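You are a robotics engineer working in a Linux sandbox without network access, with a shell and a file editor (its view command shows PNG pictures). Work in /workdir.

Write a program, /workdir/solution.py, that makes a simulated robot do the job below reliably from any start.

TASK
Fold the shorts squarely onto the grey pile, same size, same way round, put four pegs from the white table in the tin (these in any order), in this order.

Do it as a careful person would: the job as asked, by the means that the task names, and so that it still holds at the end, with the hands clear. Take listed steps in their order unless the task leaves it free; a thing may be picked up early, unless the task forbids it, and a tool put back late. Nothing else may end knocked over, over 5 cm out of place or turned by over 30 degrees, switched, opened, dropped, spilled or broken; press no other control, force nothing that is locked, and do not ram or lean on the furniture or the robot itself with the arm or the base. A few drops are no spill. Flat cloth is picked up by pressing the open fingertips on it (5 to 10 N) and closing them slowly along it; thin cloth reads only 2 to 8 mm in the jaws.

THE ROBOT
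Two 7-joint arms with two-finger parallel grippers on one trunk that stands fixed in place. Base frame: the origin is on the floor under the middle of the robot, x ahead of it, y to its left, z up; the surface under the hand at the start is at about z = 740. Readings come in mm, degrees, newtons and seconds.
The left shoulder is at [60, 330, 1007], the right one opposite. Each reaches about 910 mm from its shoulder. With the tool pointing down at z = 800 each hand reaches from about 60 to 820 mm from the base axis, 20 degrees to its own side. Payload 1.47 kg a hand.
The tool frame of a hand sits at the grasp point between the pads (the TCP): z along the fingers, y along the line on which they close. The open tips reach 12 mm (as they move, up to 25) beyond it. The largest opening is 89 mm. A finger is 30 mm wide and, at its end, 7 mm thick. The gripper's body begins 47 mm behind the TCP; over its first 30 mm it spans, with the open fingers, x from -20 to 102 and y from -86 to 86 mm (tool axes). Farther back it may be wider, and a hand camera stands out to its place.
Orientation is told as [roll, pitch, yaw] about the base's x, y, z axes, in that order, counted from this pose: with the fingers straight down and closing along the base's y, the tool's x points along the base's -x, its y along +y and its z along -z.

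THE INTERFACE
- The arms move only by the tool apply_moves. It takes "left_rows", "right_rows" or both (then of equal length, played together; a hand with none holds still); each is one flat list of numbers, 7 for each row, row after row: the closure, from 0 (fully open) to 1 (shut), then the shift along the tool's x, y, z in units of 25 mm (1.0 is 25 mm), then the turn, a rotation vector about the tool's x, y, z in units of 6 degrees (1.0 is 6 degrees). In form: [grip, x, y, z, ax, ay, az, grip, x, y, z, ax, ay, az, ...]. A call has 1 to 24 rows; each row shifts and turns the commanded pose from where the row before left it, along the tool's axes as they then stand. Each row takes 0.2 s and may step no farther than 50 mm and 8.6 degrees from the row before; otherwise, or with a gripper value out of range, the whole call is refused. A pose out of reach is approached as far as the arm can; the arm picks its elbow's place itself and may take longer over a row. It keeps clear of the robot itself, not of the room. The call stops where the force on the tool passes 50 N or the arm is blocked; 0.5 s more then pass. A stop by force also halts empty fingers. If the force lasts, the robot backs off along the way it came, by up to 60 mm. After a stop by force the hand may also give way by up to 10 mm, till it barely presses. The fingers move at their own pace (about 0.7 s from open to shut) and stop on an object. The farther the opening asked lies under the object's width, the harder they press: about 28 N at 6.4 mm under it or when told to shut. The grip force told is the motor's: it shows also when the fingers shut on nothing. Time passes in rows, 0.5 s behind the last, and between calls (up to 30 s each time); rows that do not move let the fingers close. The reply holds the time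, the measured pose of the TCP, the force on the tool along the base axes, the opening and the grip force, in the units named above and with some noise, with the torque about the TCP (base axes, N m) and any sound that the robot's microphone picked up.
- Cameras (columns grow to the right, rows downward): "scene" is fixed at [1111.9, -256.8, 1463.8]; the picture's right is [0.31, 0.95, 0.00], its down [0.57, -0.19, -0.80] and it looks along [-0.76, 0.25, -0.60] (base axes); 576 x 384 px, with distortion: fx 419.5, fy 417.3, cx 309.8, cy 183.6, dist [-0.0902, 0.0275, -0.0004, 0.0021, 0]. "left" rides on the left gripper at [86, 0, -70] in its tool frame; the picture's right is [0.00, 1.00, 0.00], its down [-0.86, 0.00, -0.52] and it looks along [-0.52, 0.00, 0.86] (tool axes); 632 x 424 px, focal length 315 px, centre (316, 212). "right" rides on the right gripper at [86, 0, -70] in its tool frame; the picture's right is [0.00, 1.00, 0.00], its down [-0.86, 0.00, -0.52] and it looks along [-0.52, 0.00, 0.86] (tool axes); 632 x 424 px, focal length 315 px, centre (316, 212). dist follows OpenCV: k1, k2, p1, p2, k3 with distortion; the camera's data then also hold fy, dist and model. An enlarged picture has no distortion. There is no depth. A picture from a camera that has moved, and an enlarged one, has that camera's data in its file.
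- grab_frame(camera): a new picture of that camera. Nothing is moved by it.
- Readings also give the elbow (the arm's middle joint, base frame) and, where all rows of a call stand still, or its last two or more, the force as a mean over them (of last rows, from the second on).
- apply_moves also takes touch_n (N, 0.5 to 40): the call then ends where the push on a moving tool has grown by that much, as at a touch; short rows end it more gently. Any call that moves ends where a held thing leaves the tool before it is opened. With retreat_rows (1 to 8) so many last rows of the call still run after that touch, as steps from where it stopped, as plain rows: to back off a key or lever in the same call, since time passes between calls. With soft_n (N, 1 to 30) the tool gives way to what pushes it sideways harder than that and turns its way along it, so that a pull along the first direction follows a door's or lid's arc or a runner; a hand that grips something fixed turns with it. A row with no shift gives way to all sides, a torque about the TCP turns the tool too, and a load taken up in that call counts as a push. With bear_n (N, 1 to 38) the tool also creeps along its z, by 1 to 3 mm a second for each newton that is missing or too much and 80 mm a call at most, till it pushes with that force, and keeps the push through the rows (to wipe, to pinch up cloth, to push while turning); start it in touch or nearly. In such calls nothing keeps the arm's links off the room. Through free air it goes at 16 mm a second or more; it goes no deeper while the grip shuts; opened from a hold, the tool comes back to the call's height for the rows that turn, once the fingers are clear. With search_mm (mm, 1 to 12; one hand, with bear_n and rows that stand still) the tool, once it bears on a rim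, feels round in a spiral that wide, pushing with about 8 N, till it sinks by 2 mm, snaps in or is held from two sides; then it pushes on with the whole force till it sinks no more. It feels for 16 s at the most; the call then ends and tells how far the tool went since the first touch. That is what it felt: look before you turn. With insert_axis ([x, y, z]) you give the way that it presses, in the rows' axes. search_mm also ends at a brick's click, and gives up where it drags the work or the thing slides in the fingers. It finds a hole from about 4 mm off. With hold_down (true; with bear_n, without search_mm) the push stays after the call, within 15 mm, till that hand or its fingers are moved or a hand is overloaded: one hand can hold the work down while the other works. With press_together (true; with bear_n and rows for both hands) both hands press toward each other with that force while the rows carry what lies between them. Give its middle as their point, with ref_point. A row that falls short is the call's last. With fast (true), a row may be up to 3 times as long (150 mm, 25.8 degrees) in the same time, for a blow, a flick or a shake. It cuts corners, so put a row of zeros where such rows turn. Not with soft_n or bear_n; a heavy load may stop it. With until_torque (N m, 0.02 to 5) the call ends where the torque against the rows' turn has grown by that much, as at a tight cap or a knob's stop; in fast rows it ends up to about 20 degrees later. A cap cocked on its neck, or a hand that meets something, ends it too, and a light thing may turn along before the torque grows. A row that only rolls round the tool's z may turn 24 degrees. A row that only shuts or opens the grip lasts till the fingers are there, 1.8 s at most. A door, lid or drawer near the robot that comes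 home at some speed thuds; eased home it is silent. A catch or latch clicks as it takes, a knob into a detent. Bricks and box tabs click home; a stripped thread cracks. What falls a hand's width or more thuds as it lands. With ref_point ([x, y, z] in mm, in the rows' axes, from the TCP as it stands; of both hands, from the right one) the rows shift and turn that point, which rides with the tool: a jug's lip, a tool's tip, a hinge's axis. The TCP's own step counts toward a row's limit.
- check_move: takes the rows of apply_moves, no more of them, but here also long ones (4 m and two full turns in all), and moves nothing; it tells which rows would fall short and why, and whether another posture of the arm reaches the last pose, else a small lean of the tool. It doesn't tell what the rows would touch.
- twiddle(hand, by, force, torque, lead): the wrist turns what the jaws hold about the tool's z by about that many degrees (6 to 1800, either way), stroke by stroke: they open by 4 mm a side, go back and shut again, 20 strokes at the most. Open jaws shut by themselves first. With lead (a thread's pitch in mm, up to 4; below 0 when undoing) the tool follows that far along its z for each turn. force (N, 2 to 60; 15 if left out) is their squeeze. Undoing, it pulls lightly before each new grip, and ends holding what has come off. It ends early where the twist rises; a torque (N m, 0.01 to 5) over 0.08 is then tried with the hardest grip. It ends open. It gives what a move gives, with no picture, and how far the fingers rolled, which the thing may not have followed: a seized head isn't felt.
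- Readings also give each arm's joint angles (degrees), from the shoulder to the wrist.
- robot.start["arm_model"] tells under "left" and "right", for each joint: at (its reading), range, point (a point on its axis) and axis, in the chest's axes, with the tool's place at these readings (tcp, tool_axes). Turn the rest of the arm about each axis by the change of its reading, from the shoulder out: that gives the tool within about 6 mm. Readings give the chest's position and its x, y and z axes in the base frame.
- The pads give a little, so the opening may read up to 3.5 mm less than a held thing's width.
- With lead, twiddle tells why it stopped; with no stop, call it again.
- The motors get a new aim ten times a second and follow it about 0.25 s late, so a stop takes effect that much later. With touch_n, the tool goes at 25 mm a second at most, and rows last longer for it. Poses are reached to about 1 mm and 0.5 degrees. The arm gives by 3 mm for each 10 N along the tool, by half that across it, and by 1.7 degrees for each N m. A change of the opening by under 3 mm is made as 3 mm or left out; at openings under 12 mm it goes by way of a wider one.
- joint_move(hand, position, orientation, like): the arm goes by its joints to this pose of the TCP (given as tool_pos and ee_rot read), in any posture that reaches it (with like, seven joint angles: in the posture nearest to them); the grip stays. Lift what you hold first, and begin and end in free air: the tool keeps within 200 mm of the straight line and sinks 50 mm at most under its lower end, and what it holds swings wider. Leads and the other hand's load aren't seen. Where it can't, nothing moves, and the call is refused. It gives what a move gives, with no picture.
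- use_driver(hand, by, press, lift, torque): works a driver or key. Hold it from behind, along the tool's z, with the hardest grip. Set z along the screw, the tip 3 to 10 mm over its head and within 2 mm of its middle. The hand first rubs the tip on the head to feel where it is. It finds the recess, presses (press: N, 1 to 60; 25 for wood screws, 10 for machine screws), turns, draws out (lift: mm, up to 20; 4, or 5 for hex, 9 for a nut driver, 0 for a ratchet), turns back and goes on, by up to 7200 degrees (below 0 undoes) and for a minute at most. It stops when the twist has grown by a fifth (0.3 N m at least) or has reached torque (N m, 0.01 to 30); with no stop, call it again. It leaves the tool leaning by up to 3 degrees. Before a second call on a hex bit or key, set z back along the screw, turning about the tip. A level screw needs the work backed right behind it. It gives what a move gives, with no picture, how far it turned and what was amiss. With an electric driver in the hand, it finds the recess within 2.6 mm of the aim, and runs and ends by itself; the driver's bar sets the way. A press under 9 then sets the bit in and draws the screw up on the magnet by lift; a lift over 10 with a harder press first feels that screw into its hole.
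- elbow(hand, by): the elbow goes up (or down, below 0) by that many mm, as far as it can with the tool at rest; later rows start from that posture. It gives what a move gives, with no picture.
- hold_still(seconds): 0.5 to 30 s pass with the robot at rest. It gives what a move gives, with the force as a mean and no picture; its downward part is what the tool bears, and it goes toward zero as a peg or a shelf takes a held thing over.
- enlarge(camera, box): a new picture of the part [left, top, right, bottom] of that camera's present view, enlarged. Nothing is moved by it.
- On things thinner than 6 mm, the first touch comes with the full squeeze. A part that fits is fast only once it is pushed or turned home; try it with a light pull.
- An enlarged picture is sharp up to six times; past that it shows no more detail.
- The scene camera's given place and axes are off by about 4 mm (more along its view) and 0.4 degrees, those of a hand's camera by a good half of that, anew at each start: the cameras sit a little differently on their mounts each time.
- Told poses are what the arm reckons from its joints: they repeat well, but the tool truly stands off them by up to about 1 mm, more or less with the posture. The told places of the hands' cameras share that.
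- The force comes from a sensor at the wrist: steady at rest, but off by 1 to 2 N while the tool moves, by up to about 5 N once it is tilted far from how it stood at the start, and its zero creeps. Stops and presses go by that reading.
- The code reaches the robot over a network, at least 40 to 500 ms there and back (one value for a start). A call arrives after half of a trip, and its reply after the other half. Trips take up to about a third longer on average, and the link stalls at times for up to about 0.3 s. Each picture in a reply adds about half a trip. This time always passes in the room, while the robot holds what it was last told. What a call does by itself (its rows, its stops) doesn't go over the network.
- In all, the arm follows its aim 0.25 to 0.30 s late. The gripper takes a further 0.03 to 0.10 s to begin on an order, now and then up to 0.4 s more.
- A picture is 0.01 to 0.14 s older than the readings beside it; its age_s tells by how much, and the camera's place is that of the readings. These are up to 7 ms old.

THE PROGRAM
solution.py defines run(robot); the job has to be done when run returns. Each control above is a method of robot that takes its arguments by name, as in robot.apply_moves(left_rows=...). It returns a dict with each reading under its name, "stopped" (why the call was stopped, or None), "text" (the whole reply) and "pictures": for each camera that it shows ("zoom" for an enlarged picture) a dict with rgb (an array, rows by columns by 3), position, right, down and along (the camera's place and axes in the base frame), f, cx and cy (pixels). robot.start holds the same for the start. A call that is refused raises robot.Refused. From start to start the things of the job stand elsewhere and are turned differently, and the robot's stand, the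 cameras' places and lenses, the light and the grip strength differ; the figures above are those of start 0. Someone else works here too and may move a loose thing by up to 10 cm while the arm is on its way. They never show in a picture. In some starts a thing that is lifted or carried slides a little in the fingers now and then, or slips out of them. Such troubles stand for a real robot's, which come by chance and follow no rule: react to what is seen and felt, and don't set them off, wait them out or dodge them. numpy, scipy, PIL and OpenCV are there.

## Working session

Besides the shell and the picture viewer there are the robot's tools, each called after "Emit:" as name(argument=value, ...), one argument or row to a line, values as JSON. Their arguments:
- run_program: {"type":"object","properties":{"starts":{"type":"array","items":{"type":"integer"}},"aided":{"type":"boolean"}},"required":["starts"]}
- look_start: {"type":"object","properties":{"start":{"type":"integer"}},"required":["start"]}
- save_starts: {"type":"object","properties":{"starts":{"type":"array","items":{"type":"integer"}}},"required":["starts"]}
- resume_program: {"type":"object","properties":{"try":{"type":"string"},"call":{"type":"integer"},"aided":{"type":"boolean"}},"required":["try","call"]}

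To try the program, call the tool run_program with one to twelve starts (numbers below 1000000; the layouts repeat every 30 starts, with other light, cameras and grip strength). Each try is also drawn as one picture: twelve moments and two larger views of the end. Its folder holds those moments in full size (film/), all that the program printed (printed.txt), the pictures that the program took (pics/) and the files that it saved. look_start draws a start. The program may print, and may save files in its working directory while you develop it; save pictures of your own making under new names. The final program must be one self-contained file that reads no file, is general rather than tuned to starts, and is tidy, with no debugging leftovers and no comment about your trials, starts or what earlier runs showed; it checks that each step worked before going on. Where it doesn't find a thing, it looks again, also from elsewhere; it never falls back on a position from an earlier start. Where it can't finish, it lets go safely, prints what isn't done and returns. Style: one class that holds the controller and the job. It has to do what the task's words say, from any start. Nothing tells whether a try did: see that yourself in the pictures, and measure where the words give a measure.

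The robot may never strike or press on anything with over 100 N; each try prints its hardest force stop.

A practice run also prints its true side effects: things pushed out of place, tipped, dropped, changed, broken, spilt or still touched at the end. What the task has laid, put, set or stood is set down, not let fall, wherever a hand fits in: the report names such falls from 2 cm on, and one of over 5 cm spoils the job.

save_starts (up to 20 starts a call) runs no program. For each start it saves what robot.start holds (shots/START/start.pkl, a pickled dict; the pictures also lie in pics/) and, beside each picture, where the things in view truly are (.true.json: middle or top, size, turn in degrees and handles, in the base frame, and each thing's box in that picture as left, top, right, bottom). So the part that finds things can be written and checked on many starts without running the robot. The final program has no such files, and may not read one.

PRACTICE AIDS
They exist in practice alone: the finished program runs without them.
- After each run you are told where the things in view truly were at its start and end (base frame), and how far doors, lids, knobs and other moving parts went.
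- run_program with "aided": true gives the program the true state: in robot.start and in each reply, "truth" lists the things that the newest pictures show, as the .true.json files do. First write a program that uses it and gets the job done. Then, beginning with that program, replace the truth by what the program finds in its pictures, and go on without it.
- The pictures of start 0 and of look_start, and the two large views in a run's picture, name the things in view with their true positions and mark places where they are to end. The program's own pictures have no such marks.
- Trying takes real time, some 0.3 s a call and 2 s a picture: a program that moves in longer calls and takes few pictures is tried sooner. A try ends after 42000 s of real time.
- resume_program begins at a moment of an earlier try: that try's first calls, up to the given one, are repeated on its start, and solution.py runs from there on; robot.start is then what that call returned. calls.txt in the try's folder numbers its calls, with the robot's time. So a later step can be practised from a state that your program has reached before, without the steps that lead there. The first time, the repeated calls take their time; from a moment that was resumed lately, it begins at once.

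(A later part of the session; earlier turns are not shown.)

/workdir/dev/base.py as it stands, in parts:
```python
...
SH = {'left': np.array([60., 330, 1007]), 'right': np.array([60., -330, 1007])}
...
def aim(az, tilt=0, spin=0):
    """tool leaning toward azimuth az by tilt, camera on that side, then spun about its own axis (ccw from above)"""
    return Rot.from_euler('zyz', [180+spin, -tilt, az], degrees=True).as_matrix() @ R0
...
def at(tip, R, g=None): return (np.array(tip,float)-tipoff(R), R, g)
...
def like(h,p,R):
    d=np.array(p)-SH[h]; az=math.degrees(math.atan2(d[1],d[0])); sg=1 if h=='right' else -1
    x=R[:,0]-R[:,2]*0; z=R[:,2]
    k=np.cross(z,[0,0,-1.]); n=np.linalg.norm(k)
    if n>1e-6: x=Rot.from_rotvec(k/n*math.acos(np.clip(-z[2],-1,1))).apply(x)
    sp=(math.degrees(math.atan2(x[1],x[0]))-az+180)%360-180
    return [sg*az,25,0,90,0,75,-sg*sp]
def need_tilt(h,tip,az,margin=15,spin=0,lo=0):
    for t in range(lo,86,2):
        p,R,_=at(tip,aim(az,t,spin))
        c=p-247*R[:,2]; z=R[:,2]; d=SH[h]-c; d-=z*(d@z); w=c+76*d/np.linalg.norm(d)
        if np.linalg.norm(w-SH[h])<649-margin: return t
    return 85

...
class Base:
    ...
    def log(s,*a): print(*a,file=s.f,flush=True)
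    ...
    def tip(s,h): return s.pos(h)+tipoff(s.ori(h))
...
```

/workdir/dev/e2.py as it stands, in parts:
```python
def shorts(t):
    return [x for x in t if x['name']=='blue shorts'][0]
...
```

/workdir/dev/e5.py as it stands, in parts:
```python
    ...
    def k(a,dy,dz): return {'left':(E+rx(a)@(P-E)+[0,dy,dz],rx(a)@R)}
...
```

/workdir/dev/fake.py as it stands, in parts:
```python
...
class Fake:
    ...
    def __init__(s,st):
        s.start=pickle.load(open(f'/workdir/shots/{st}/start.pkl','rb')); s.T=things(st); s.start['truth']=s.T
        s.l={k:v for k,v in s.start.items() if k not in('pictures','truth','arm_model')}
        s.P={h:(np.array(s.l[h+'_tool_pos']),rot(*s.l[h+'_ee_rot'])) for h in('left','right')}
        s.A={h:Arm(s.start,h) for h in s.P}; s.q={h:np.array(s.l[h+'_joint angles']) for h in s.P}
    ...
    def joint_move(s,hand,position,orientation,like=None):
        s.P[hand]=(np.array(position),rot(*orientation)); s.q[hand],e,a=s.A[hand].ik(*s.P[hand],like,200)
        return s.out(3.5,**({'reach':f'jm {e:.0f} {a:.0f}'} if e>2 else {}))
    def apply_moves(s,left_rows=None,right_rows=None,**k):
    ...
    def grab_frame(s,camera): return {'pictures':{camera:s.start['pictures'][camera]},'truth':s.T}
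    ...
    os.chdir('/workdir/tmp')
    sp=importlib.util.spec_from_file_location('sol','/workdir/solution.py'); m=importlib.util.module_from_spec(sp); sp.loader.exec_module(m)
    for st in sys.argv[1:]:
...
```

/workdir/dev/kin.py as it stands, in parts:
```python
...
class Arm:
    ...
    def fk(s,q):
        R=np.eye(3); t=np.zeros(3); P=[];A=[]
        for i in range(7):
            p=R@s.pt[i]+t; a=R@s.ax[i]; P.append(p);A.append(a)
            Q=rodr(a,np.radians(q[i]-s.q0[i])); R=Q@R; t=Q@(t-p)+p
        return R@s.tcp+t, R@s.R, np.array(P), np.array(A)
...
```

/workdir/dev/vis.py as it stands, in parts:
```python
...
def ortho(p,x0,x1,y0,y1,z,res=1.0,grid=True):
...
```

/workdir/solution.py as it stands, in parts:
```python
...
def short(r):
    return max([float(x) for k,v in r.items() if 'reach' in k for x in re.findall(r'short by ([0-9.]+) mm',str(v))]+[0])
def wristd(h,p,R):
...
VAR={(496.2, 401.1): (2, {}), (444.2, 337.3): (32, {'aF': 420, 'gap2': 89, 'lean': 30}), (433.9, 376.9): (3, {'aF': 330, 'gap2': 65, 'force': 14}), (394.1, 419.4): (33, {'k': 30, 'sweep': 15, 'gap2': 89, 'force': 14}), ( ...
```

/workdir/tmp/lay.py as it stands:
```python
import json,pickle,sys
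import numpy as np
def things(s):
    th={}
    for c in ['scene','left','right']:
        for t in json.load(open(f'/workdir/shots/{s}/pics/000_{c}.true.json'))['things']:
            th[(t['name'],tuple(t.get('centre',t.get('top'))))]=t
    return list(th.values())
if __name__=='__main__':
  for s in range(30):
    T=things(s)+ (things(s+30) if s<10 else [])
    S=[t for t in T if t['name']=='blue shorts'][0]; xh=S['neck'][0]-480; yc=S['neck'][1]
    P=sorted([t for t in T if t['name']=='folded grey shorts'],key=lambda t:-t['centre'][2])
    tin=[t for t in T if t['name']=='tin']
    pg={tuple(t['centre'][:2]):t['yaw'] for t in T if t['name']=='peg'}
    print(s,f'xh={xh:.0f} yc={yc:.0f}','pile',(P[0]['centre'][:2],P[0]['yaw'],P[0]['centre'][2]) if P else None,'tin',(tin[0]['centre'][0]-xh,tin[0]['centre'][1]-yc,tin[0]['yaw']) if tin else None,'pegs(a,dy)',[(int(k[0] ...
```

View /workdir/tmp/a.png

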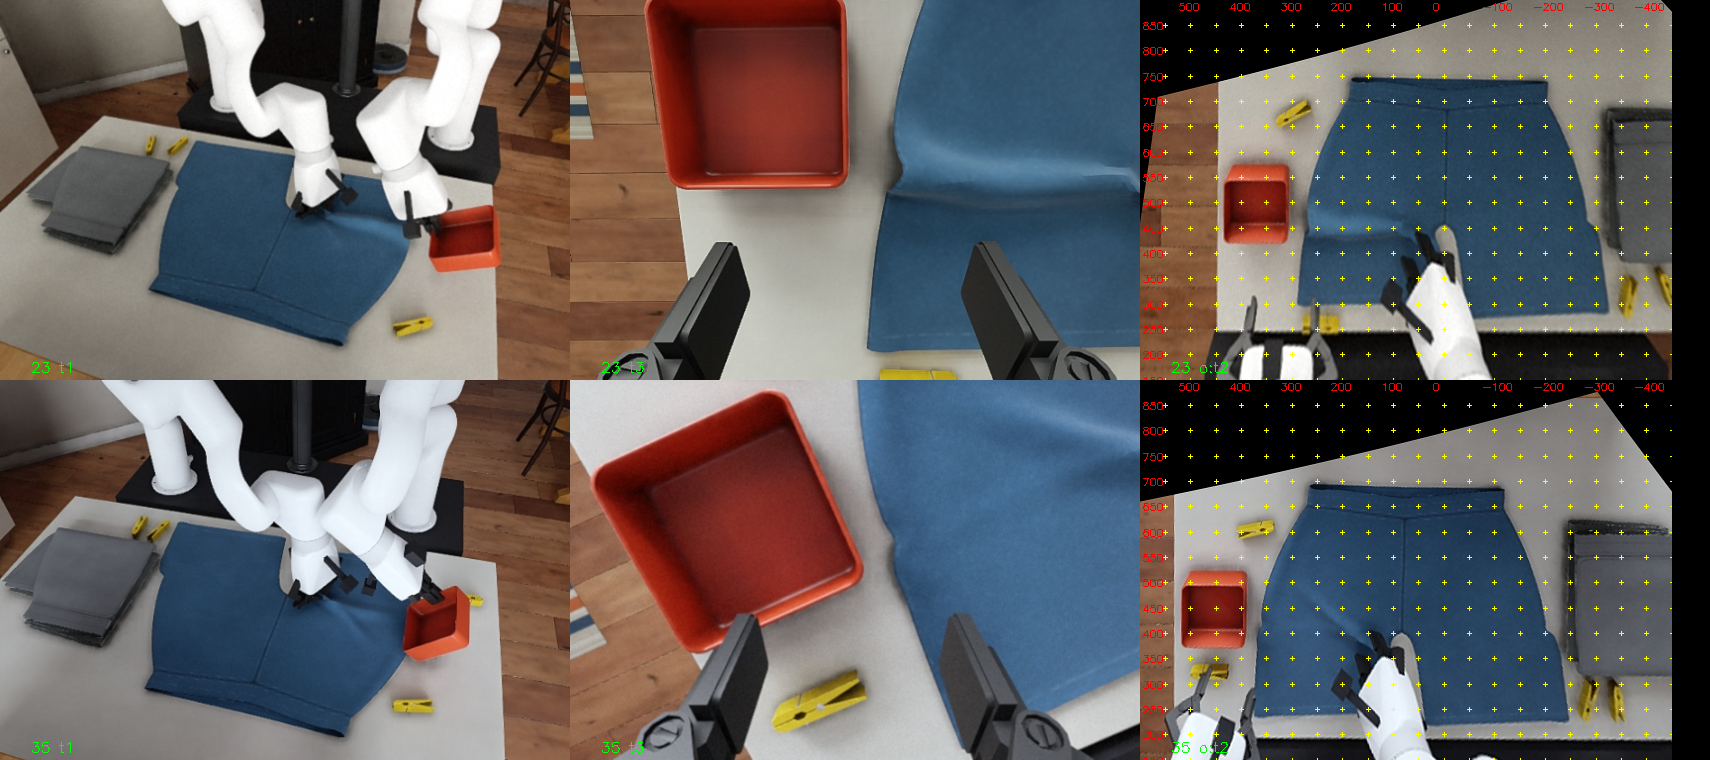

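```bash
cd /workdir; cat > dev/clear.py <<'E'
import numpy as np,pickle,re,glob,sys
sys.path.insert(0,'/workdir/dev')
from kin import *
def near(p1,d1,p2,d2):
    # closest point on line 1 to line 2
    n=np.cross(d1,d2)
    return p1+d1*np.dot(np.cross(p2-p1,d2),n)/max(n@n,1e-9)
def chain(A,q):
    x,R,P,X=A.fk(q)
    S=near(P[1],X[1],P[0],X[0]); U=near(P[2],X[2],P[3],X[3]); E=near(P[3],X[3],P[2],X[2])
    F=near(P[4],X[4],P[3],X[3]); Wr=near(P[4],X[4],P[5],X[5]); J=near(P[6],X[6],P[5],X[5])
    fl=x-150*R[:,2]; gb=x-70*R[:,2]; cam=x+R@[86,0,-85]
    return {'base':(S-[0,0,267],S),'up':(S,U),'up2':(U,E),'el':(E,F),'fore':(F,Wr),'wr':(Wr,J),'fl':(J,fl),'hand':(fl,gb),'cam':(x+R@[30,0,-100],cam),'fing':(gb,x)}
T=np.linspace(0,1,15)[:,None]
def sd(a,b):
    A=a[0]+T*(a[1]-a[0]); B=b[0]+T*(b[1]-b[0])
    return np.linalg.norm(A[:,None]-B[None],axis=2).min()
def pairs(Al,ql,Ar,qr):
    L=chain(Al,ql);R=chain(Ar,qr)
    return sorted((round(sd(a,b)),i,j) for i,a in L.items() for j,b in R.items())
if __name__=='__main__':
    st=pickle.load(open('/workdir/shots/0/start.pkl','rb')); Al,Ar=Arm(st,'left'),Arm(st,'right')
    print({k:np.round(v[1]).tolist() for k,v in chain(Al,np.zeros(7)).items()})
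    ok=[]
    for f in sorted(glob.glob('/workdir/runs/00[6-9]*/log.txt')):
        q={};seen=False
        for l in open(f):
            for h,v in re.findall(r'\| ([lr]) tip.*?q=\[([^\]]*)\]',l): q[h]=np.array(v.split(),float)
            if len(q)==2 and l[0]=='[':
                p=pairs(Al,q['l'],Ar,q['r'])
                if 'meet the other' in l:
                    if not seen: print('MEET',f[14:-8],l[:14],p[:3]); seen=True
                elif not seen: ok.append((p[:2],f[14:-8],l[:12]))
    for o in sorted(ok)[:22]: print('ok',o)
E
python dev/clear.py
```

```text
{'base': [60.0, 330.0, 1007.0], 'up': [60.0, 330.0, 1300.0], 'up2': [112.0, 330.0, 1300.0], 'el': [35.0, 330.0, 1300.0], 'fore': [35.0, 330.0, 1642.0], 'wr': [-41.0, 330.0, 1642.0], 'fl': [-41.0, 330.0, 1739.0], 'hand': [-41.0, 330.0, 1819.0], 'cam': [-127.0, 330.0, 1804.0], 'fing': [-41.0, 330.0, 1889.0]}
MEET 006_start16 [3] down t=10. [(100, 'el', 'fl'), (100, 'el', 'wr'), (100, 'up2', 'fl')]
MEET 006_start27 [3] down t=9.7 [(111, 'up', 'fl'), (111, 'up', 'wr'), (122, 'base', 'wr')]
MEET 007_start13 [25] to2 t=55. [(59, 'cam', 'hand'), (64, 'cam', 'fing'), (83, 'cam', 'fl')]
MEET 007_start27 [3] to t=9.4   [(177, 'up', 'fl'), (178, 'up', 'wr'), (179, 'base', 'fl')]
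MEET 007_start32 [3] to t=11.2  [(157, 'up', 'fl'), (157, 'up', 'wr'), (194, 'base', 'fl')]
MEET 008_start35 [5] tip t=17.9 [(12, 'cam', 'cam'), (87, 'hand', 'cam'), (90, 'cam', 'fing')]
MEET 009_start12 [3] to t=10.1  [(125, 'up', 'fl'), (125, 'up', 'wr'), (128, 'el', 'cam')]
MEET 009_start16 [3] to t=10.1  [(121, 'el', 'fl'), (121, 'el', 'wr'), (121, 'up2', 'fl')]
MEET 009_start27 [3] to t=10.9  [(175, 'up', 'fl'), (177, 'up', 'wr'), (185, 'base', 'fl')]
MEET 009_start28 [3] to t=10.8  [(165, 'up', 'fl'), (165, 'up', 'wr'), (204, 'base', 'fl')]
MEET 009_start3 [3] to t=10.1  [(165, 'up', 'fl'), (165, 'up', 'wr'), (191, 'base', 'fl')]
MEET 009_start33 [3] to t=10.0  [(156, 'up', 'fl'), (156, 'up', 'wr'), (196, 'up', 'hand')]
ok ([(67, 'cam', 'fing'), (67, 'cam', 'hand')], '007_start12', '[20] close t')
ok ([(69, 'cam', 'hand'), (70, 'cam', 'fing')], '007_start2', '[20] close t')
ok ([(72, 'cam', 'hand'), (73, 'cam', 'fing')], '007_start12', '[17] to2 t=2')
ok ([(75, 'cam', 'fing'), (75, 'cam', 'hand')], '007_start2', '[29] lay2 t=')
ok ([(75, 'cam', 'hand'), (80, 'cam', 'fing')], '007_start26', '[19] bear t=')
ok ([(76, 'cam', 'fing'), (76, 'cam', 'hand')], '007_start12', '[19] bear t=')
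ok ([(76, 'cam', 'hand'), (78, 'cam', 'fing')], '007_start12', '[27] lay1 t=')
ok ([(76, 'cam', 'hand'), (78, 'cam', 'fing')], '007_start2', '[18] down t=')
ok ([(76, 'cam', 'hand'), (79, 'cam', 'fing')], '007_start2', '[17] to2 t=3')
ok ([(78, 'cam', 'hand'), (79, 'cam', 'fing')], '007_start16', '[18] down t=')
ok ([(78, 'cam', 'hand'), (79, 'cam', 'fing')], '007_start2', '[23] lift t=')
ok ([(79, 'cam', 'hand'), (81, 'cam', 'fing')], '007_start12', '[23] lift t=')
ok ([(79, 'cam', 'hand'), (81, 'cam', 'fing')], '007_start26', '[23] lift t=')
ok ([(79, 'cam', 'hand'), (82, 'cam', 'fing')], '007_start33', '[29] lay2 t=')
ok ([(79, 'cam', 'hand'), (88, 'cam', 'fing')], '007_start16', '[25] over t=')
ok ([(79, 'cam', 'hand'), (88, 'cam', 'fing')], '007_start16', '[31, 30, 28,')
ok ([(80, 'cam', 'hand'), (81, 'cam', 'fing')], '007_start33', '[23] lift t=')
ok ([(81, 'cam', 'hand'), (82, 'cam', 'fing')], '007_start26', '[18] down t=')
ok ([(81, 'cam', 'hand'), (84, 'cam', 'fing')], '007_start12', '[18] down t=')
ok ([(81, 'cam', 'hand'), (86, 'cam', 'fing')], '007_start2', '[19] bear t=')
ok ([(82, 'cam', 'hand'), (83, 'cam', 'fing')], '007_start33', '[18] down t=')
ok ([(82, 'cam', 'hand'), (84, 'cam', 'fing')], '007_start33', '[20] close t')
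```

```bash
cd /workdir; cat > tmp/p1.py <<'E'
import sys,glob,pickle; sys.path.insert(0,'/workdir/dev')
from vis import *
out=[]
for s in (2,33,28,17):
  for n in ('f4','e1'):
    p,T=pickle.load(open(f'/workdir/runs/009_start{s}/{n}.pkl','rb'))
    P=sorted([t for t in T if t['name']=='folded grey shorts'],key=lambda t:-t['centre'][2])
    if n=='f4': c=P[0]['centre']
    x1,y1=c[0]+220,c[1]+220
    im=ortho(p,c[0]-220,x1,c[1]-220,y1,770 if n=='f4' else 785,1.0,False)
    print(s,n,[(t['centre'],t['yaw']) for t in P])
    for t,col in zip(P,[(0,0,255),(0,255,0)]):
        a=np.radians(t['yaw']); Q=np.array([[np.cos(a),-np.sin(a)],[np.sin(a),np.cos(a)]])
        q=np.array([[1,1],[1,-1],[-1,-1],[-1,1]])*np.array(t['size'][:2])/2@Q.T+t['centre'][:2]
        cv2.polylines(im,[np.c_[y1-q[:,1],x1-q[:,0]].round().astype(np.int32)],True,col,1)
    out.append(im[:440,:440])
cv2.imwrite('/workdir/tmp/a.png',np.vstack([np.hstack(out[0::2]),np.hstack(out[1::2])]))
for s in (2,32,33,26):
  for n in ('f2','cr','h0','h1','h2','e3'):
    T=pickle.load(open(f'/workdir/runs/009_start{s}/{n}.pkl','rb'))[1]
    print(s,n,[(t['centre'],t['yaw']) for t in T if t['name']=='folded grey shorts'])
E
python tmp/p1.py
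```

```text
2 f4 [([516.0, -395.0, 765.0], -89.0), ([522.0, -389.0, 748.0], -91.0)]
2 e1 [([530.0, -390.0, 764.0], -94.0), ([536.0, -384.0, 748.0], -97.0)]
33 f4 [([516.0, -345.0, 765.0], -89.0), ([522.0, -339.0, 748.0], -91.0)]
33 e1 [([530.0, -340.0, 764.0], -95.0), ([536.0, -334.0, 748.0], -97.0)]
28 f4 [([559.0, -357.0, 764.0], -88.0), ([564.0, -351.0, 748.0], -91.0)]
28 e1 [([559.0, -357.0, 764.0], -88.0), ([564.0, -351.0, 748.0], -91.0)]
17 f4 [([574.0, -502.0, 764.0], -89.0), ([579.0, -495.0, 748.0], -92.0)]
17 e1 [([574.0, -502.0, 764.0], -89.0), ([579.0, -495.0, 748.0], -92.0)]
2 f2 [([516.0, -395.0, 765.0], -89.0), ([522.0, -389.0, 748.0], -91.0)]
2 cr [([532.0, -385.0, 748.0], -95.0), ([526.0, -391.0, 764.0], -93.0)]
2 h0 [([530.0, -390.0, 764.0], -94.0), ([536.0, -384.0, 748.0], -97.0)]
2 h1 [([530.0, -390.0, 764.0], -94.0), ([536.0, -384.0, 748.0], -97.0)]
2 h2 [([530.0, -390.0, 764.0], -94.0), ([536.0, -384.0, 748.0], -97.0)]
2 e3 [([530.0, -390.0, 764.0], -94.0), ([536.0, -384.0, 748.0], -97.0)]
32 f2 [([516.0, -396.0, 765.0], -89.0), ([522.0, -389.0, 748.0], -91.0)]
32 cr [([531.0, -385.0, 748.0], -95.0), ([526.0, -391.0, 764.0], -93.0)]
32 h0 [([528.0, -391.0, 764.0], -93.0), ([534.0, -385.0, 748.0], -96.0)]
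32 h1 [([528.0, -391.0, 764.0], -93.0), ([534.0, -385.0, 748.0], -96.0)]
32 h2 [([528.0, -391.0, 764.0], -93.0), ([534.0, -385.0, 748.0], -96.0)]
32 e3 [([528.0, -391.0, 764.0], -93.0), ([534.0, -385.0, 748.0], -96.0)]
33 f2 [([516.0, -345.0, 765.0], -89.0), ([522.0, -339.0, 748.0], -91.0)]
33 cr [([536.0, -334.0, 748.0], -97.0), ([531.0, -340.0, 764.0], -95.0)]
33 h0 [([531.0, -340.0, 764.0], -95.0), ([536.0, -334.0, 748.0], -97.0)]
33 h1 [([531.0, -340.0, 764.0], -95.0), ([536.0, -334.0, 748.0], -97.0)]
33 h2 [([531.0, -340.0, 764.0], -95.0), ([536.0, -334.0, 748.0], -97.0)]
33 e3 [([530.0, -340.0, 764.0], -95.0), ([536.0, -334.0, 748.0], -97.0)]
26 f2 [([616.0, -446.0, 765.0], -89.0), ([622.0, -439.0, 748.0], -91.0)]
26 cr [([632.0, -436.0, 748.0], -95.0), ([626.0, -441.0, 765.0], -93.0)]
26 h0 [([631.0, -440.0, 764.0], -95.0), ([637.0, -434.0, 748.0], -97.0)]
26 h1 [([631.0, -440.0, 764.0], -95.0), ([637.0, -434.0, 748.0], -97.0)]
26 h2 [([631.0, -440.0, 764.0], -95.0), ([637.0, -434.0, 748.0], -97.0)]
26 e3 [([631.0, -440.0, 764.0], -95.0), ([637.0, -434.0, 748.0], -97.0)]
```

View /workdir/tmp/a.png

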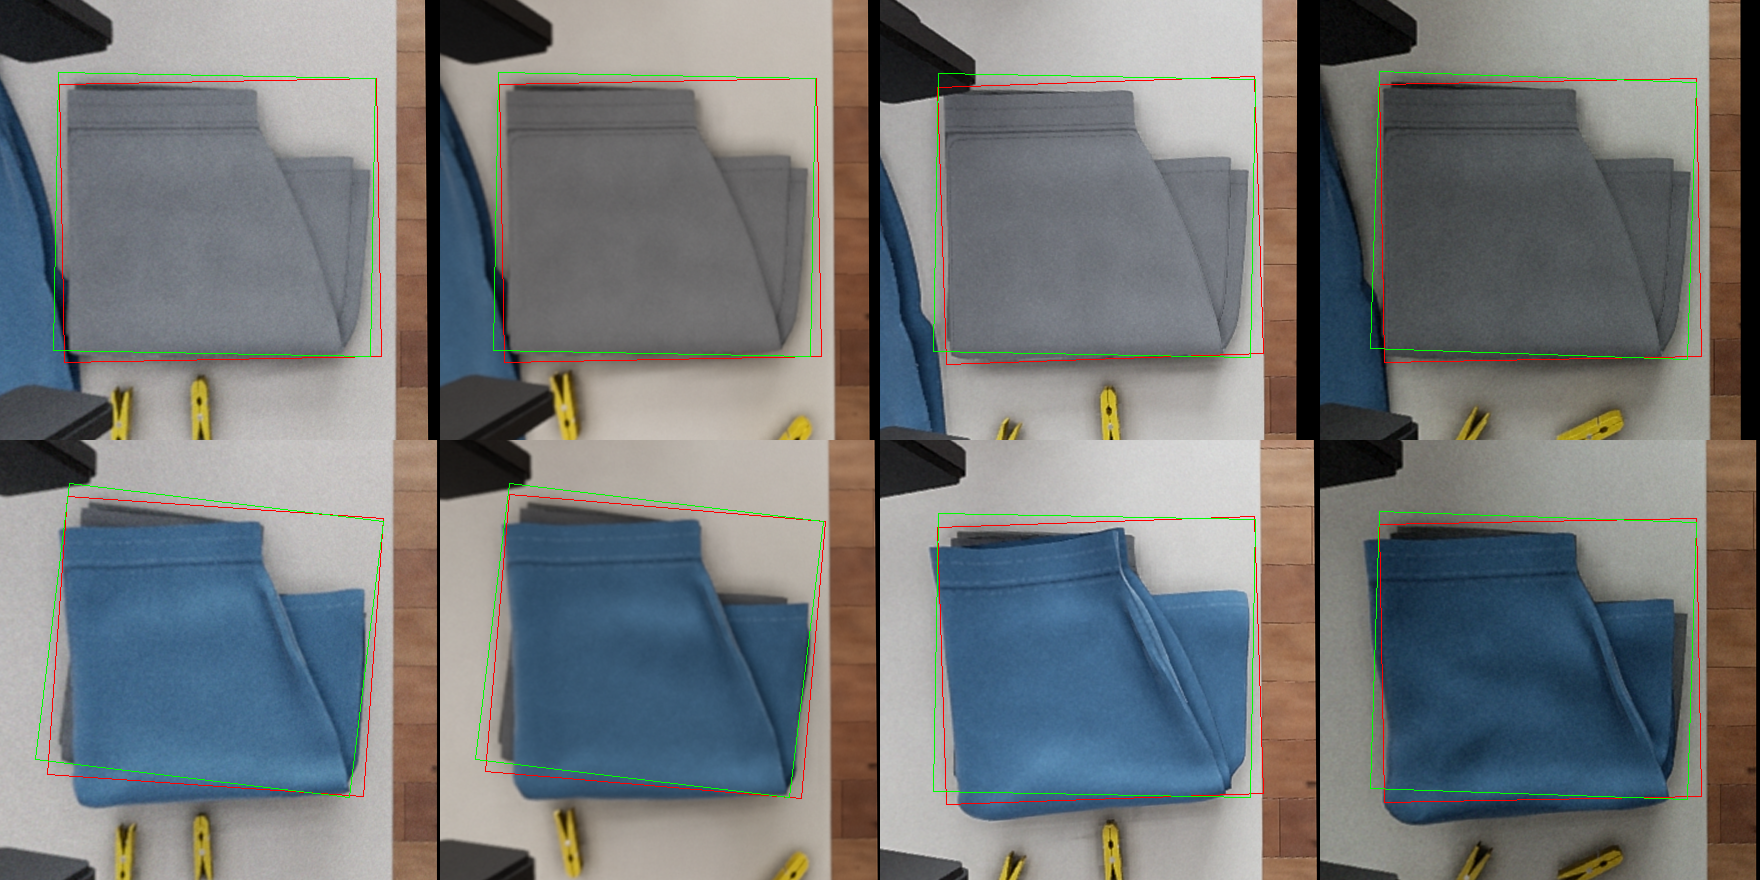

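```bash
cd /workdir; cat > tmp/p2.py <<'E'
import sys,pickle; sys.path.insert(0,'/workdir/dev'); sys.path.insert(0,'/workdir/tmp')
import numpy as np
from clear import *
import base as B
from lay import things
st=pickle.load(open('/workdir/shots/0/start.pkl','rb')); Al,Ar=Arm(st,'left'),Arm(st,'right')
print(Al.rng.tolist())
ms=set()
for s in range(40):
    d=pickle.load(open(f'/workdir/shots/{s}/start.pkl','rb'))
    for c,p in d['pictures'].items(): ms.add((c,p.get('model'),p['rgb'].shape,round(p['f']/20)*20))
    if s<8: print(d['left_tool_pos'],d['right_tool_pos'],d['left_ee_rot'],d['right_ee_rot'],d['chest position'])
print(ms); print([k for k in d if k not in('pictures',)], d['pictures']['left'].keys())
for j4 in (150,160,165,170,175):
    c=chain(Al,np.array([0,0,0,j4,0,0,0.])); print(j4,np.linalg.norm(c['fore'][1]-c['base'][1]).round())
lay=sorted({(int([t for t in things(s) if t['name']=='blue shorts'][0]['neck'][0]-480),int([t for t in things(s) if t['name']=='blue shorts'][0]['neck'][1])) for s in range(30)})
for xh,yc in lay:
    Ls=[]
    for tip,az in (([xh+380,yc+218,743],-20),([xh+225,yc+345,745],0)):
        p,R,_=B.at(tip,B.aim(az,B.need_tilt('left',np.array(tip),az,12))); q=B.like('left',p,R); out=40; q[0]-=0.7*out; q[2]+=out
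        Ls.append(chain(Al,Al.ik(p,R,q,200)[0]))
    row=[]
    for az in (45,60,75,90):
        tip=np.array([xh+15,yc+300,743.]); nt=B.need_tilt('right',tip,az,12); t=max(nt,35)
        p,R,_=B.at(tip,B.aim(az,t)); J=p-247*R[:,2]
        row.append(f"{az}/{t}:"+','.join(str(int(min(sd(L[k],(J,p-150*R[:,2])) for k in('base','up','el','fore')))) for L in Ls)+f" h{np.linalg.norm((J-B.SH['left'])[:2]):.0f}")
    print(xh,yc,*row,sep='  ')
E
python tmp/p2.py; head -5 runs/009_start2/calls.txt; grep -n check_move dev/*.py | head -3; grep -rh -i "check" runs/00[3-5]*/printed.txt | head -5 | cut -c1-600
```

```text
[[-175.0, 175.0], [-116.0, 118.0], [-175.0, 175.0], [-3.0, 181.0], [-175.0, 175.0], [-95.0, 178.0], [-175.0, 175.0]]
[377.6, 266.9, 1082.6] [441.7, -138.6, 987.4] [0.0, 0.0, 0.0] [0.0, 0.0, 0.0] [-0.1, -0.1, 1006.9]
[403.9, 281.5, 1082.4] [384.2, -76.7, 1074.0] [0.0, 0.0, 0.0] [0.0, 0.0, 0.0] [0.2, 0.1, 1007.0]
[496.2, 401.1, 1031.5] [494.0, -95.0, 977.0] [0.0, 0.0, 0.0] [0.0, 0.0, 0.0] [0.2, -0.1, 1007.0]
[433.9, 376.9, 992.5] [458.3, -69.5, 997.0] [0.1, 0.1, 0.1] [0.1, -0.1, 0.0] [0.1, -0.2, 1007.1]
[440.5, 465.6, 1070.1] [462.0, -28.3, 997.4] [0.0, 0.0, 0.0] [0.0, 0.0, 0.0] [-0.0, -0.0, 1007.1]
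[517.0, 386.3, 1063.1] [387.3, -54.7, 1079.3] [0.0, 0.0, 0.1] [0.1, 0.0, 0.0] [0.1, 0.2, 1007.0]
[434.3, 383.1, 1047.0] [539.3, -30.6, 1015.6] [-0.1, 0.0, 0.0] [0.0, 0.0, 0.0] [-0.1, -0.1, 1006.9]
[558.1, 327.7, 988.9] [432.8, -164.0, 1008.8] [-0.2, 0.0, 0.1] [-0.1, 0.0, -0.1] [0.1, -0.0, 1007.0]
{('scene', 'radial', (384, 576, 3), 400), ('scene', 'radial', (384, 576, 3), 300), ('scene', 'radial', (384, 576, 3), 480), ('left', None, (424, 632, 3), 320), ('scene', 'radial', (384, 576, 3), 380), ('right', None, (424, 632, 3), 320), ('scene', 'radial', (384, 576, 3), 460), ('scene', 'radial', (384, 576, 3), 360), ('scene', 'radial', (384, 576, 3), 440), ('scene', 'radial', (384, 576, 3), 420), ('scene', 'radial', (384, 576, 3), 500)}
['stopped', 'text', 'time', 'left_tool_pos', 'left_ee_rot', 'left_ft_force', 'left_wrist_torque', 'left_finger_gap', 'left_grip_force', 'left_joint angles', 'left_elbow', 'right_tool_pos', 'right_ee_rot', 'right_ft_force', 'right_wrist_torque', 'right_finger_gap', 'right_grip_force', 'right_joint angles', 'right_elbow', 'chest position', 'chest axes', 'arm_model'] dict_keys(['position', 'right', 'down', 'along', 'f', 'cx', 'cy', 'age_s', 'rgb'])
150 293.0
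160 242.0
165 217.0
170 191.0
175 165.0
225  20  45/35:134,134 h137  60/35:161,161 h173  75/35:184,184 h208  90/35:206,206 h238
225  70  45/35:99,99 h99  60/35:136,136 h138  75/35:163,163 h175  90/35:187,187 h209
225  120  45/35:77,77 h78  60/35:113,113 h113  75/35:150,150 h151  90/35:180,180 h189
225  170  45/36:81,81 h81  60/35:107,107 h108  75/35:140,142 h142  90/35:174,180 h180
275  -30  45/35:203,205 h207  60/35:230,230 h244  75/35:253,252 h278  90/35:274,239 h309
275  70  45/35:139,141 h142  60/35:172,179 h179  75/35:205,211 h217  90/35:234,227 h253
275  120  45/35:122,127 h127  60/35:152,161 h161  75/35:185,198 h199  90/35:216,222 h237
325  -30  45/35:214,240 h241  60/35:244,262 h279  75/35:258,253 h315  90/35:261,240 h348
325  20  45/35:185,209 h210  60/35:216,247 h248  75/35:244,247 h285  90/35:248,234 h321
325  70  45/35:162,187 h188  60/35:192,224 h224  75/35:222,242 h262  90/35:233,229 h299
325  120  45/35:146,177 h177  60/35:174,210 h210  75/35:203,238 h248  90/35:217,224 h286
325  170  45/44:145,153 h153  60/40:169,197 h197  75/38:197,239 h239  90/42:230,239 h282
375  -130  45/35:224,278 h347  60/35:238,273 h385  75/35:248,264 h420  90/35:241,252 h450
375  20  45/35:171,250 h253  60/35:180,257 h291  75/35:189,248 h329  90/35:198,235 h365
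375  70  45/35:160,230 h235  60/35:166,252 h271  75/35:174,243 h309  90/35:184,230 h347
1 3.0 s joint_move
2 6.9 s joint_move
3 10.9 s apply_moves
4 12.1 s apply_moves
5 13.5 s apply_moves
```

```bash
mkdir -p /workdir/src; cd /workdir; cat > src/sol.py <<'E'
"""Folds the blue shorts onto the grey pile, then puts the four pegs in the tin.

Lengths are in mm and angles in degrees, in the robot's base frame. A pose is (TCP, tool axes).
"""
import itertools
import math
import re

import cv2
import numpy as np
from scipy.spatial.transform import Rotation

TABLE = 740.0
HANDS = ('left', 'right')
SHOULDER = {'left': np.array([60.0, 330.0, 1007.0]), 'right': np.array([60.0, -330.0, 1007.0])}
TOOL_DOWN = np.diag([-1.0, 1.0, -1.0])
UP = np.array([0.0, 0.0, 1.0])
OPEN = 89.0
WRIST_BEHIND = 247.0                      # from the TCP back to the last wrist joint
WRIST_OFFSET = 76.0                       # from that joint across to the forearm
MAP_ORIGIN = np.array([0.0, -950.0])      # top views have one pixel for each mm
MAP_SIZE = (1150, 1750)
PEG_COUNT, PEG_HEIGHT = 4, 16.0
TIN_HEIGHT, TIN_FLOOR = 45.0, 4.0
PILE_TOP = TABLE + 33


def turn(axis, angle):
    return Rotation.from_euler(axis, angle, degrees=True).as_matrix()


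def aim(azimuth, lean=0.0):
    """Tool axes with the fingers leaning toward the azimuth and the camera on that side."""
    return Rotation.from_euler('zyz', [180, -lean, azimuth], degrees=True).as_matrix() @ TOOL_DOWN


def heading(azimuth):
    return np.array([math.cos(math.radians(azimuth)), math.sin(math.radians(azimuth)), 0.0])


def azimuth_of(vector):
    return math.degrees(math.atan2(vector[1], vector[0]))


def wrap(angle, period=360.0):
    return (angle + period / 2) % period - period / 2


def at_height(point, z):
    return np.array([point[0], point[1], z], float)


def tip_offset(axes):
    """From the TCP to the lowest point of the fingertips."""
    return 25 * axes[:, 2] - 12 * np.clip(axes[2, 0] / 0.17, -1, 1) * axes[:, 0]


def tip_pose(tip, axes):
    return np.asarray(tip, float) - tip_offset(axes), axes


def stretch(hand, tcp, axes):
    """The distance from shoulder to wrist that a pose needs."""
    joint = tcp - WRIST_BEHIND * axes[:, 2] - SHOULDER[hand]
    along = joint @ axes[:, 2]
    return math.hypot(along, math.sqrt(max(joint @ joint - along ** 2, 0)) - WRIST_OFFSET)


def least_lean(hand, tip, azimuth):
    return next((lean for lean in range(0, 60, 2) if stretch(hand, *tip_pose(tip, aim(azimuth, lean))) < 636), 60)


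def reachable(hand, point, axes, near=250.0, far=630.0):
    """The pose that holds the point between the fingertips, leaning as little as the arm allows."""
    point = np.asarray(point, float)
    ray = (point - SHOULDER[hand]) / np.linalg.norm(point - SHOULDER[hand])
    hinge = np.cross(axes[:, 2], ray)
    hinge /= np.linalg.norm(hinge)
    if stretch(hand, point - 22 * axes[:, 2], axes) > far:
        leans = np.arange(0, max(math.degrees(math.acos(axes[:, 2] @ ray)) - 17, 1))
    else:
        leans = -np.arange(50)
    for lean in leans:
        leant = Rotation.from_rotvec(hinge * lean, degrees=True).as_matrix() @ axes
        if near <= stretch(hand, point - 22 * leant[:, 2], leant) <= far:
            break
    return point - 22 * leant[:, 2], leant


def outlines(mask, least_area):
    """Outlines of the patches in a top view as base-frame points, the largest first."""
    found = cv2.findContours(mask, cv2.RETR_EXTERNAL, cv2.CHAIN_APPROX_NONE)[0]
    found = sorted((c for c in found if cv2.contourArea(c) >= least_area), key=cv2.contourArea, reverse=True)
    return [c[:, 0] + MAP_ORIGIN for c in found]


def to_frame(points, centre, yaw):
    return (np.asarray(points, float)[..., :2] - centre[:2]) @ turn('z', yaw)[:2, :2]


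def box_around(points, yaw):
    """The box at this yaw that holds an outline: centre, yaw, size and the outline itself."""
    local = to_frame(points, np.zeros(2), yaw)
    low, high = np.percentile(local, [0.5, 99.5], axis=0)
    return {'centre': turn('z', yaw)[:2, :2] @ (low + high) / 2, 'yaw': yaw, 'size': high - low, 'outline': points}


def square_yaw(points, around=0.0):
    """The yaw at which the straight parts of an outline run along the axes."""
    def sharpness(yaw):
        local = to_frame(points, points.mean(axis=0), yaw)
        counts = [np.bincount((v - v.min()).astype(int)) for v in local.T]
        return sum((np.convolve(c, np.hanning(11)) ** 2).sum() for c in counts)
    return max(around + np.arange(-20, 20.1, 0.25), key=sharpness)


def place_in(box, x, y, z):
    return at_height(box['centre'], z) + turn('z', box['yaw']) @ [x, y, 0]


def box_distance(box, points):
    return np.linalg.norm(np.maximum(np.abs(to_frame(points, box['centre'], box['yaw'])) - box['size'] / 2, 0), axis=-1)


class Job:
    """The controller of both arms, what their cameras find, and the job itself."""

    def __init__(self, robot):
        self.robot = robot
        self.state = robot.start
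        self.opening = {hand: OPEN for hand in HANDS}
        self.shorts = self.pile = self.tin = None
        self.pegs = []
        self.in_tin = 0

    # ---------------------------------------------------------------- moving

    def tcp(self, hand):
        return np.array(self.state[hand + '_tool_pos'], float)

    def axes(self, hand):
        return Rotation.from_euler('xyz', self.state[hand + '_ee_rot'], degrees=True).as_matrix() @ TOOL_DOWN

    def tip(self, hand):
        return self.tcp(hand) + tip_offset(self.axes(hand))

    def gap(self, hand):
        return self.state[hand + '_finger_gap']

    def shifted(self, hand, shift):
        axes = self.axes(hand)
        return reachable(hand, self.tcp(hand) + 22 * axes[:, 2] + shift, axes, 190, 640)

    def go(self, *keys, step=47.0, carrying=False, **options):
        """Moves through key poses; True if nothing stopped the hands or kept them short.

        A key maps hands to (TCP, axes, opening), cut short or with None for what stays as it is,
        and may ask under 'rows' for at least that many rows.
        """
        hands = [hand for hand in HANDS if any(hand in key for key in keys)]
        way = [{hand: (self.tcp(hand), self.axes(hand), self.opening[hand]) for hand in hands}]
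        for key in keys:
            spans, count = {}, key.get('rows', 1)
            for hand, begin in way[-1].items():
                end = [old if new is None else new for old, new in itertools.zip_longest(begin, key.get(hand, ()))]
                shift, spin = end[0] - begin[0], Rotation.from_matrix(begin[1].T @ end[1]).as_rotvec()
                spans[hand] = (*begin, shift, spin, end[2] - begin[2])
                count = max(count, np.linalg.norm(shift) / step, math.degrees(np.linalg.norm(spin)) / 8.2)
            for part in np.linspace(0, 1, math.ceil(count) + 1)[1:]:
                way.append({hand: (tcp + part * shift, axes @ Rotation.from_rotvec(part * spin).as_matrix(),
                                   opening + part * change)
                            for hand, (tcp, axes, opening, shift, spin, change) in spans.items()})
        while len(way) > 1:
            batch = way[:25]
            self.state = self.robot.apply_moves(**{hand + '_rows': self.rows(hand, batch) for hand in hands}, **options)
            stop = self.state['stopped'] or ''
            row = re.search(r'row (\d+)', stop)
            done = min(int(row.group(1)), len(batch) - 1) if row else len(batch) - 1
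            self.opening.update({hand: batch[done][hand][2] for hand in hands})
            if 'left the tool' in stop and not carrying:
                here = {hand: (self.tcp(hand), self.axes(hand)) for hand in hands}
                return self.go(here, *way[done:], step=step, **options)
            if stop or self.shortfall() > 12:
                return False
            way = way[done:]
        return True

    @staticmethod
    def rows(hand, way):
        numbers = []
        for before, after in zip(way, way[1:]):
            (tcp, axes, _), (next_tcp, next_axes, opening) = before[hand], after[hand]
            spin = Rotation.from_matrix(axes.T @ next_axes).as_rotvec(degrees=True)
            numbers += [np.clip(1 - opening / OPEN, 0, 1), *axes.T @ (next_tcp - tcp) / 25, *spin / 6]
        return [float(number) for number in numbers]

    def shortfall(self):
        notes = ' '.join(str(value) for name, value in self.state.items() if 'reach' in name)
        return max(map(float, re.findall(r'short by ([0-9.]+) mm', notes)), default=0.0)

    def swing(self, hand, tcp, axes, elbow_out=0.0):
        """Joint move to a pose, in a posture with the elbow high and the wrist far from its limits."""
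        side = 1 if hand == 'right' else -1
        bearing = azimuth_of(tcp - SHOULDER[hand])
        spin = wrap(azimuth_of(axes[:, 1]) + 90 - bearing)
        posture = [side * bearing - 0.7 * elbow_out, 25, elbow_out, 90, 0, 75, -side * spin]
        orientation = Rotation.from_matrix(axes @ TOOL_DOWN).as_euler('xyz', degrees=True)
        try:
            self.state = self.robot.joint_move(hand=hand, position=tcp.tolist(), orientation=orientation.tolist(),
                                               like=posture)
        except self.robot.Refused:
            return False
        return np.linalg.norm(self.tcp(hand) - tcp) < 10

    def travel(self, hand, tcp, axes, elbow_out=0.0):
        """Takes a hand through free air to a pose, by a joint move or else in a straight line."""
        return self.swing(hand, tcp, axes, elbow_out) or self.go({hand: (tcp, axes)})

    def pinch(self, grips, opening, force, rows, inner_stays):
        """Presses the open fingertips on the cloth and closes them along it; grips: hand -> (middle, axes)."""
        above = {hand: (*tip_pose(middle + 4 * UP, axes), opening) for hand, (middle, axes) in grips.items()}
        if not self.go(above, step=25):
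            return False
        still = {hand: () for hand in grips}
        self.go({**still, 'rows': 4}, bear_n=force)
        slide = opening / 2 - 3 if inner_stays else 0
        shut = {hand: (self.tcp(hand) + slide * axes[:, 1], None, 0.0) for hand, (_, axes) in grips.items()}
        self.go({**shut, 'rows': rows}, still, bear_n=force)
        return True

    # ---------------------------------------------------------------- seeing

    def look(self, camera):
        return self.sort_pixels(self.robot.grab_frame(camera=camera)['pictures'][camera], camera)

    def sort_pixels(self, picture, camera):
        """A view: the camera's geometry and a mask for each colour that matters."""
        lens = np.array([[picture['f'], 0, picture['cx'] - 0.5],
                         [0, picture.get('fy', picture['f']), picture['cy'] - 0.5], [0, 0, 1]])
        rgb = np.asarray(picture['rgb'], np.uint8)
        if picture.get('dist') is not None:
            rgb = cv2.undistort(rgb, lens, np.array(picture['dist'], float))
        rgb = cv2.GaussianBlur(rgb, (0, 0), 0.8).astype(np.float32) + 1
        clear = np.ones(rgb.shape[:2], np.uint8)
        if camera in HANDS:
            for finger in self.finger_shapes(self.gap(camera)):
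                pixels = finger @ lens.T
                cv2.fillConvexPoly(clear, cv2.convexHull((pixels[:, :2] / pixels[:, 2:]).astype(np.int32)), 0)
        level = rgb.mean(axis=2)
        plain = (np.ptp(rgb, axis=2) < 0.25 * level) & (clear > 0)
        pale = plain & (level >= np.percentile(level[plain], 70)) if plain.any() else level > 0
        white = np.median(rgb[pale], axis=0)
        red, green, blue = np.moveaxis(rgb / white, 2, 0)
        level = (red + green + blue) / 3
        plain = np.ptp(rgb / white, axis=2) < 0.2 * level
        masks = {'blue': (blue > 1.35 * red) & (green > 1.1 * red) & (blue - red > 0.1),
                 'yellow': (green > 1.9 * blue) & (red > 1.9 * blue) & (green > 0.72 * red) & (green > 0.3),
                 'red': (red > 2.0 * green) & (red > 2.0 * blue) & (red > 0.2),
                 'grey': plain & (level > 0.2) & (level < 0.78),
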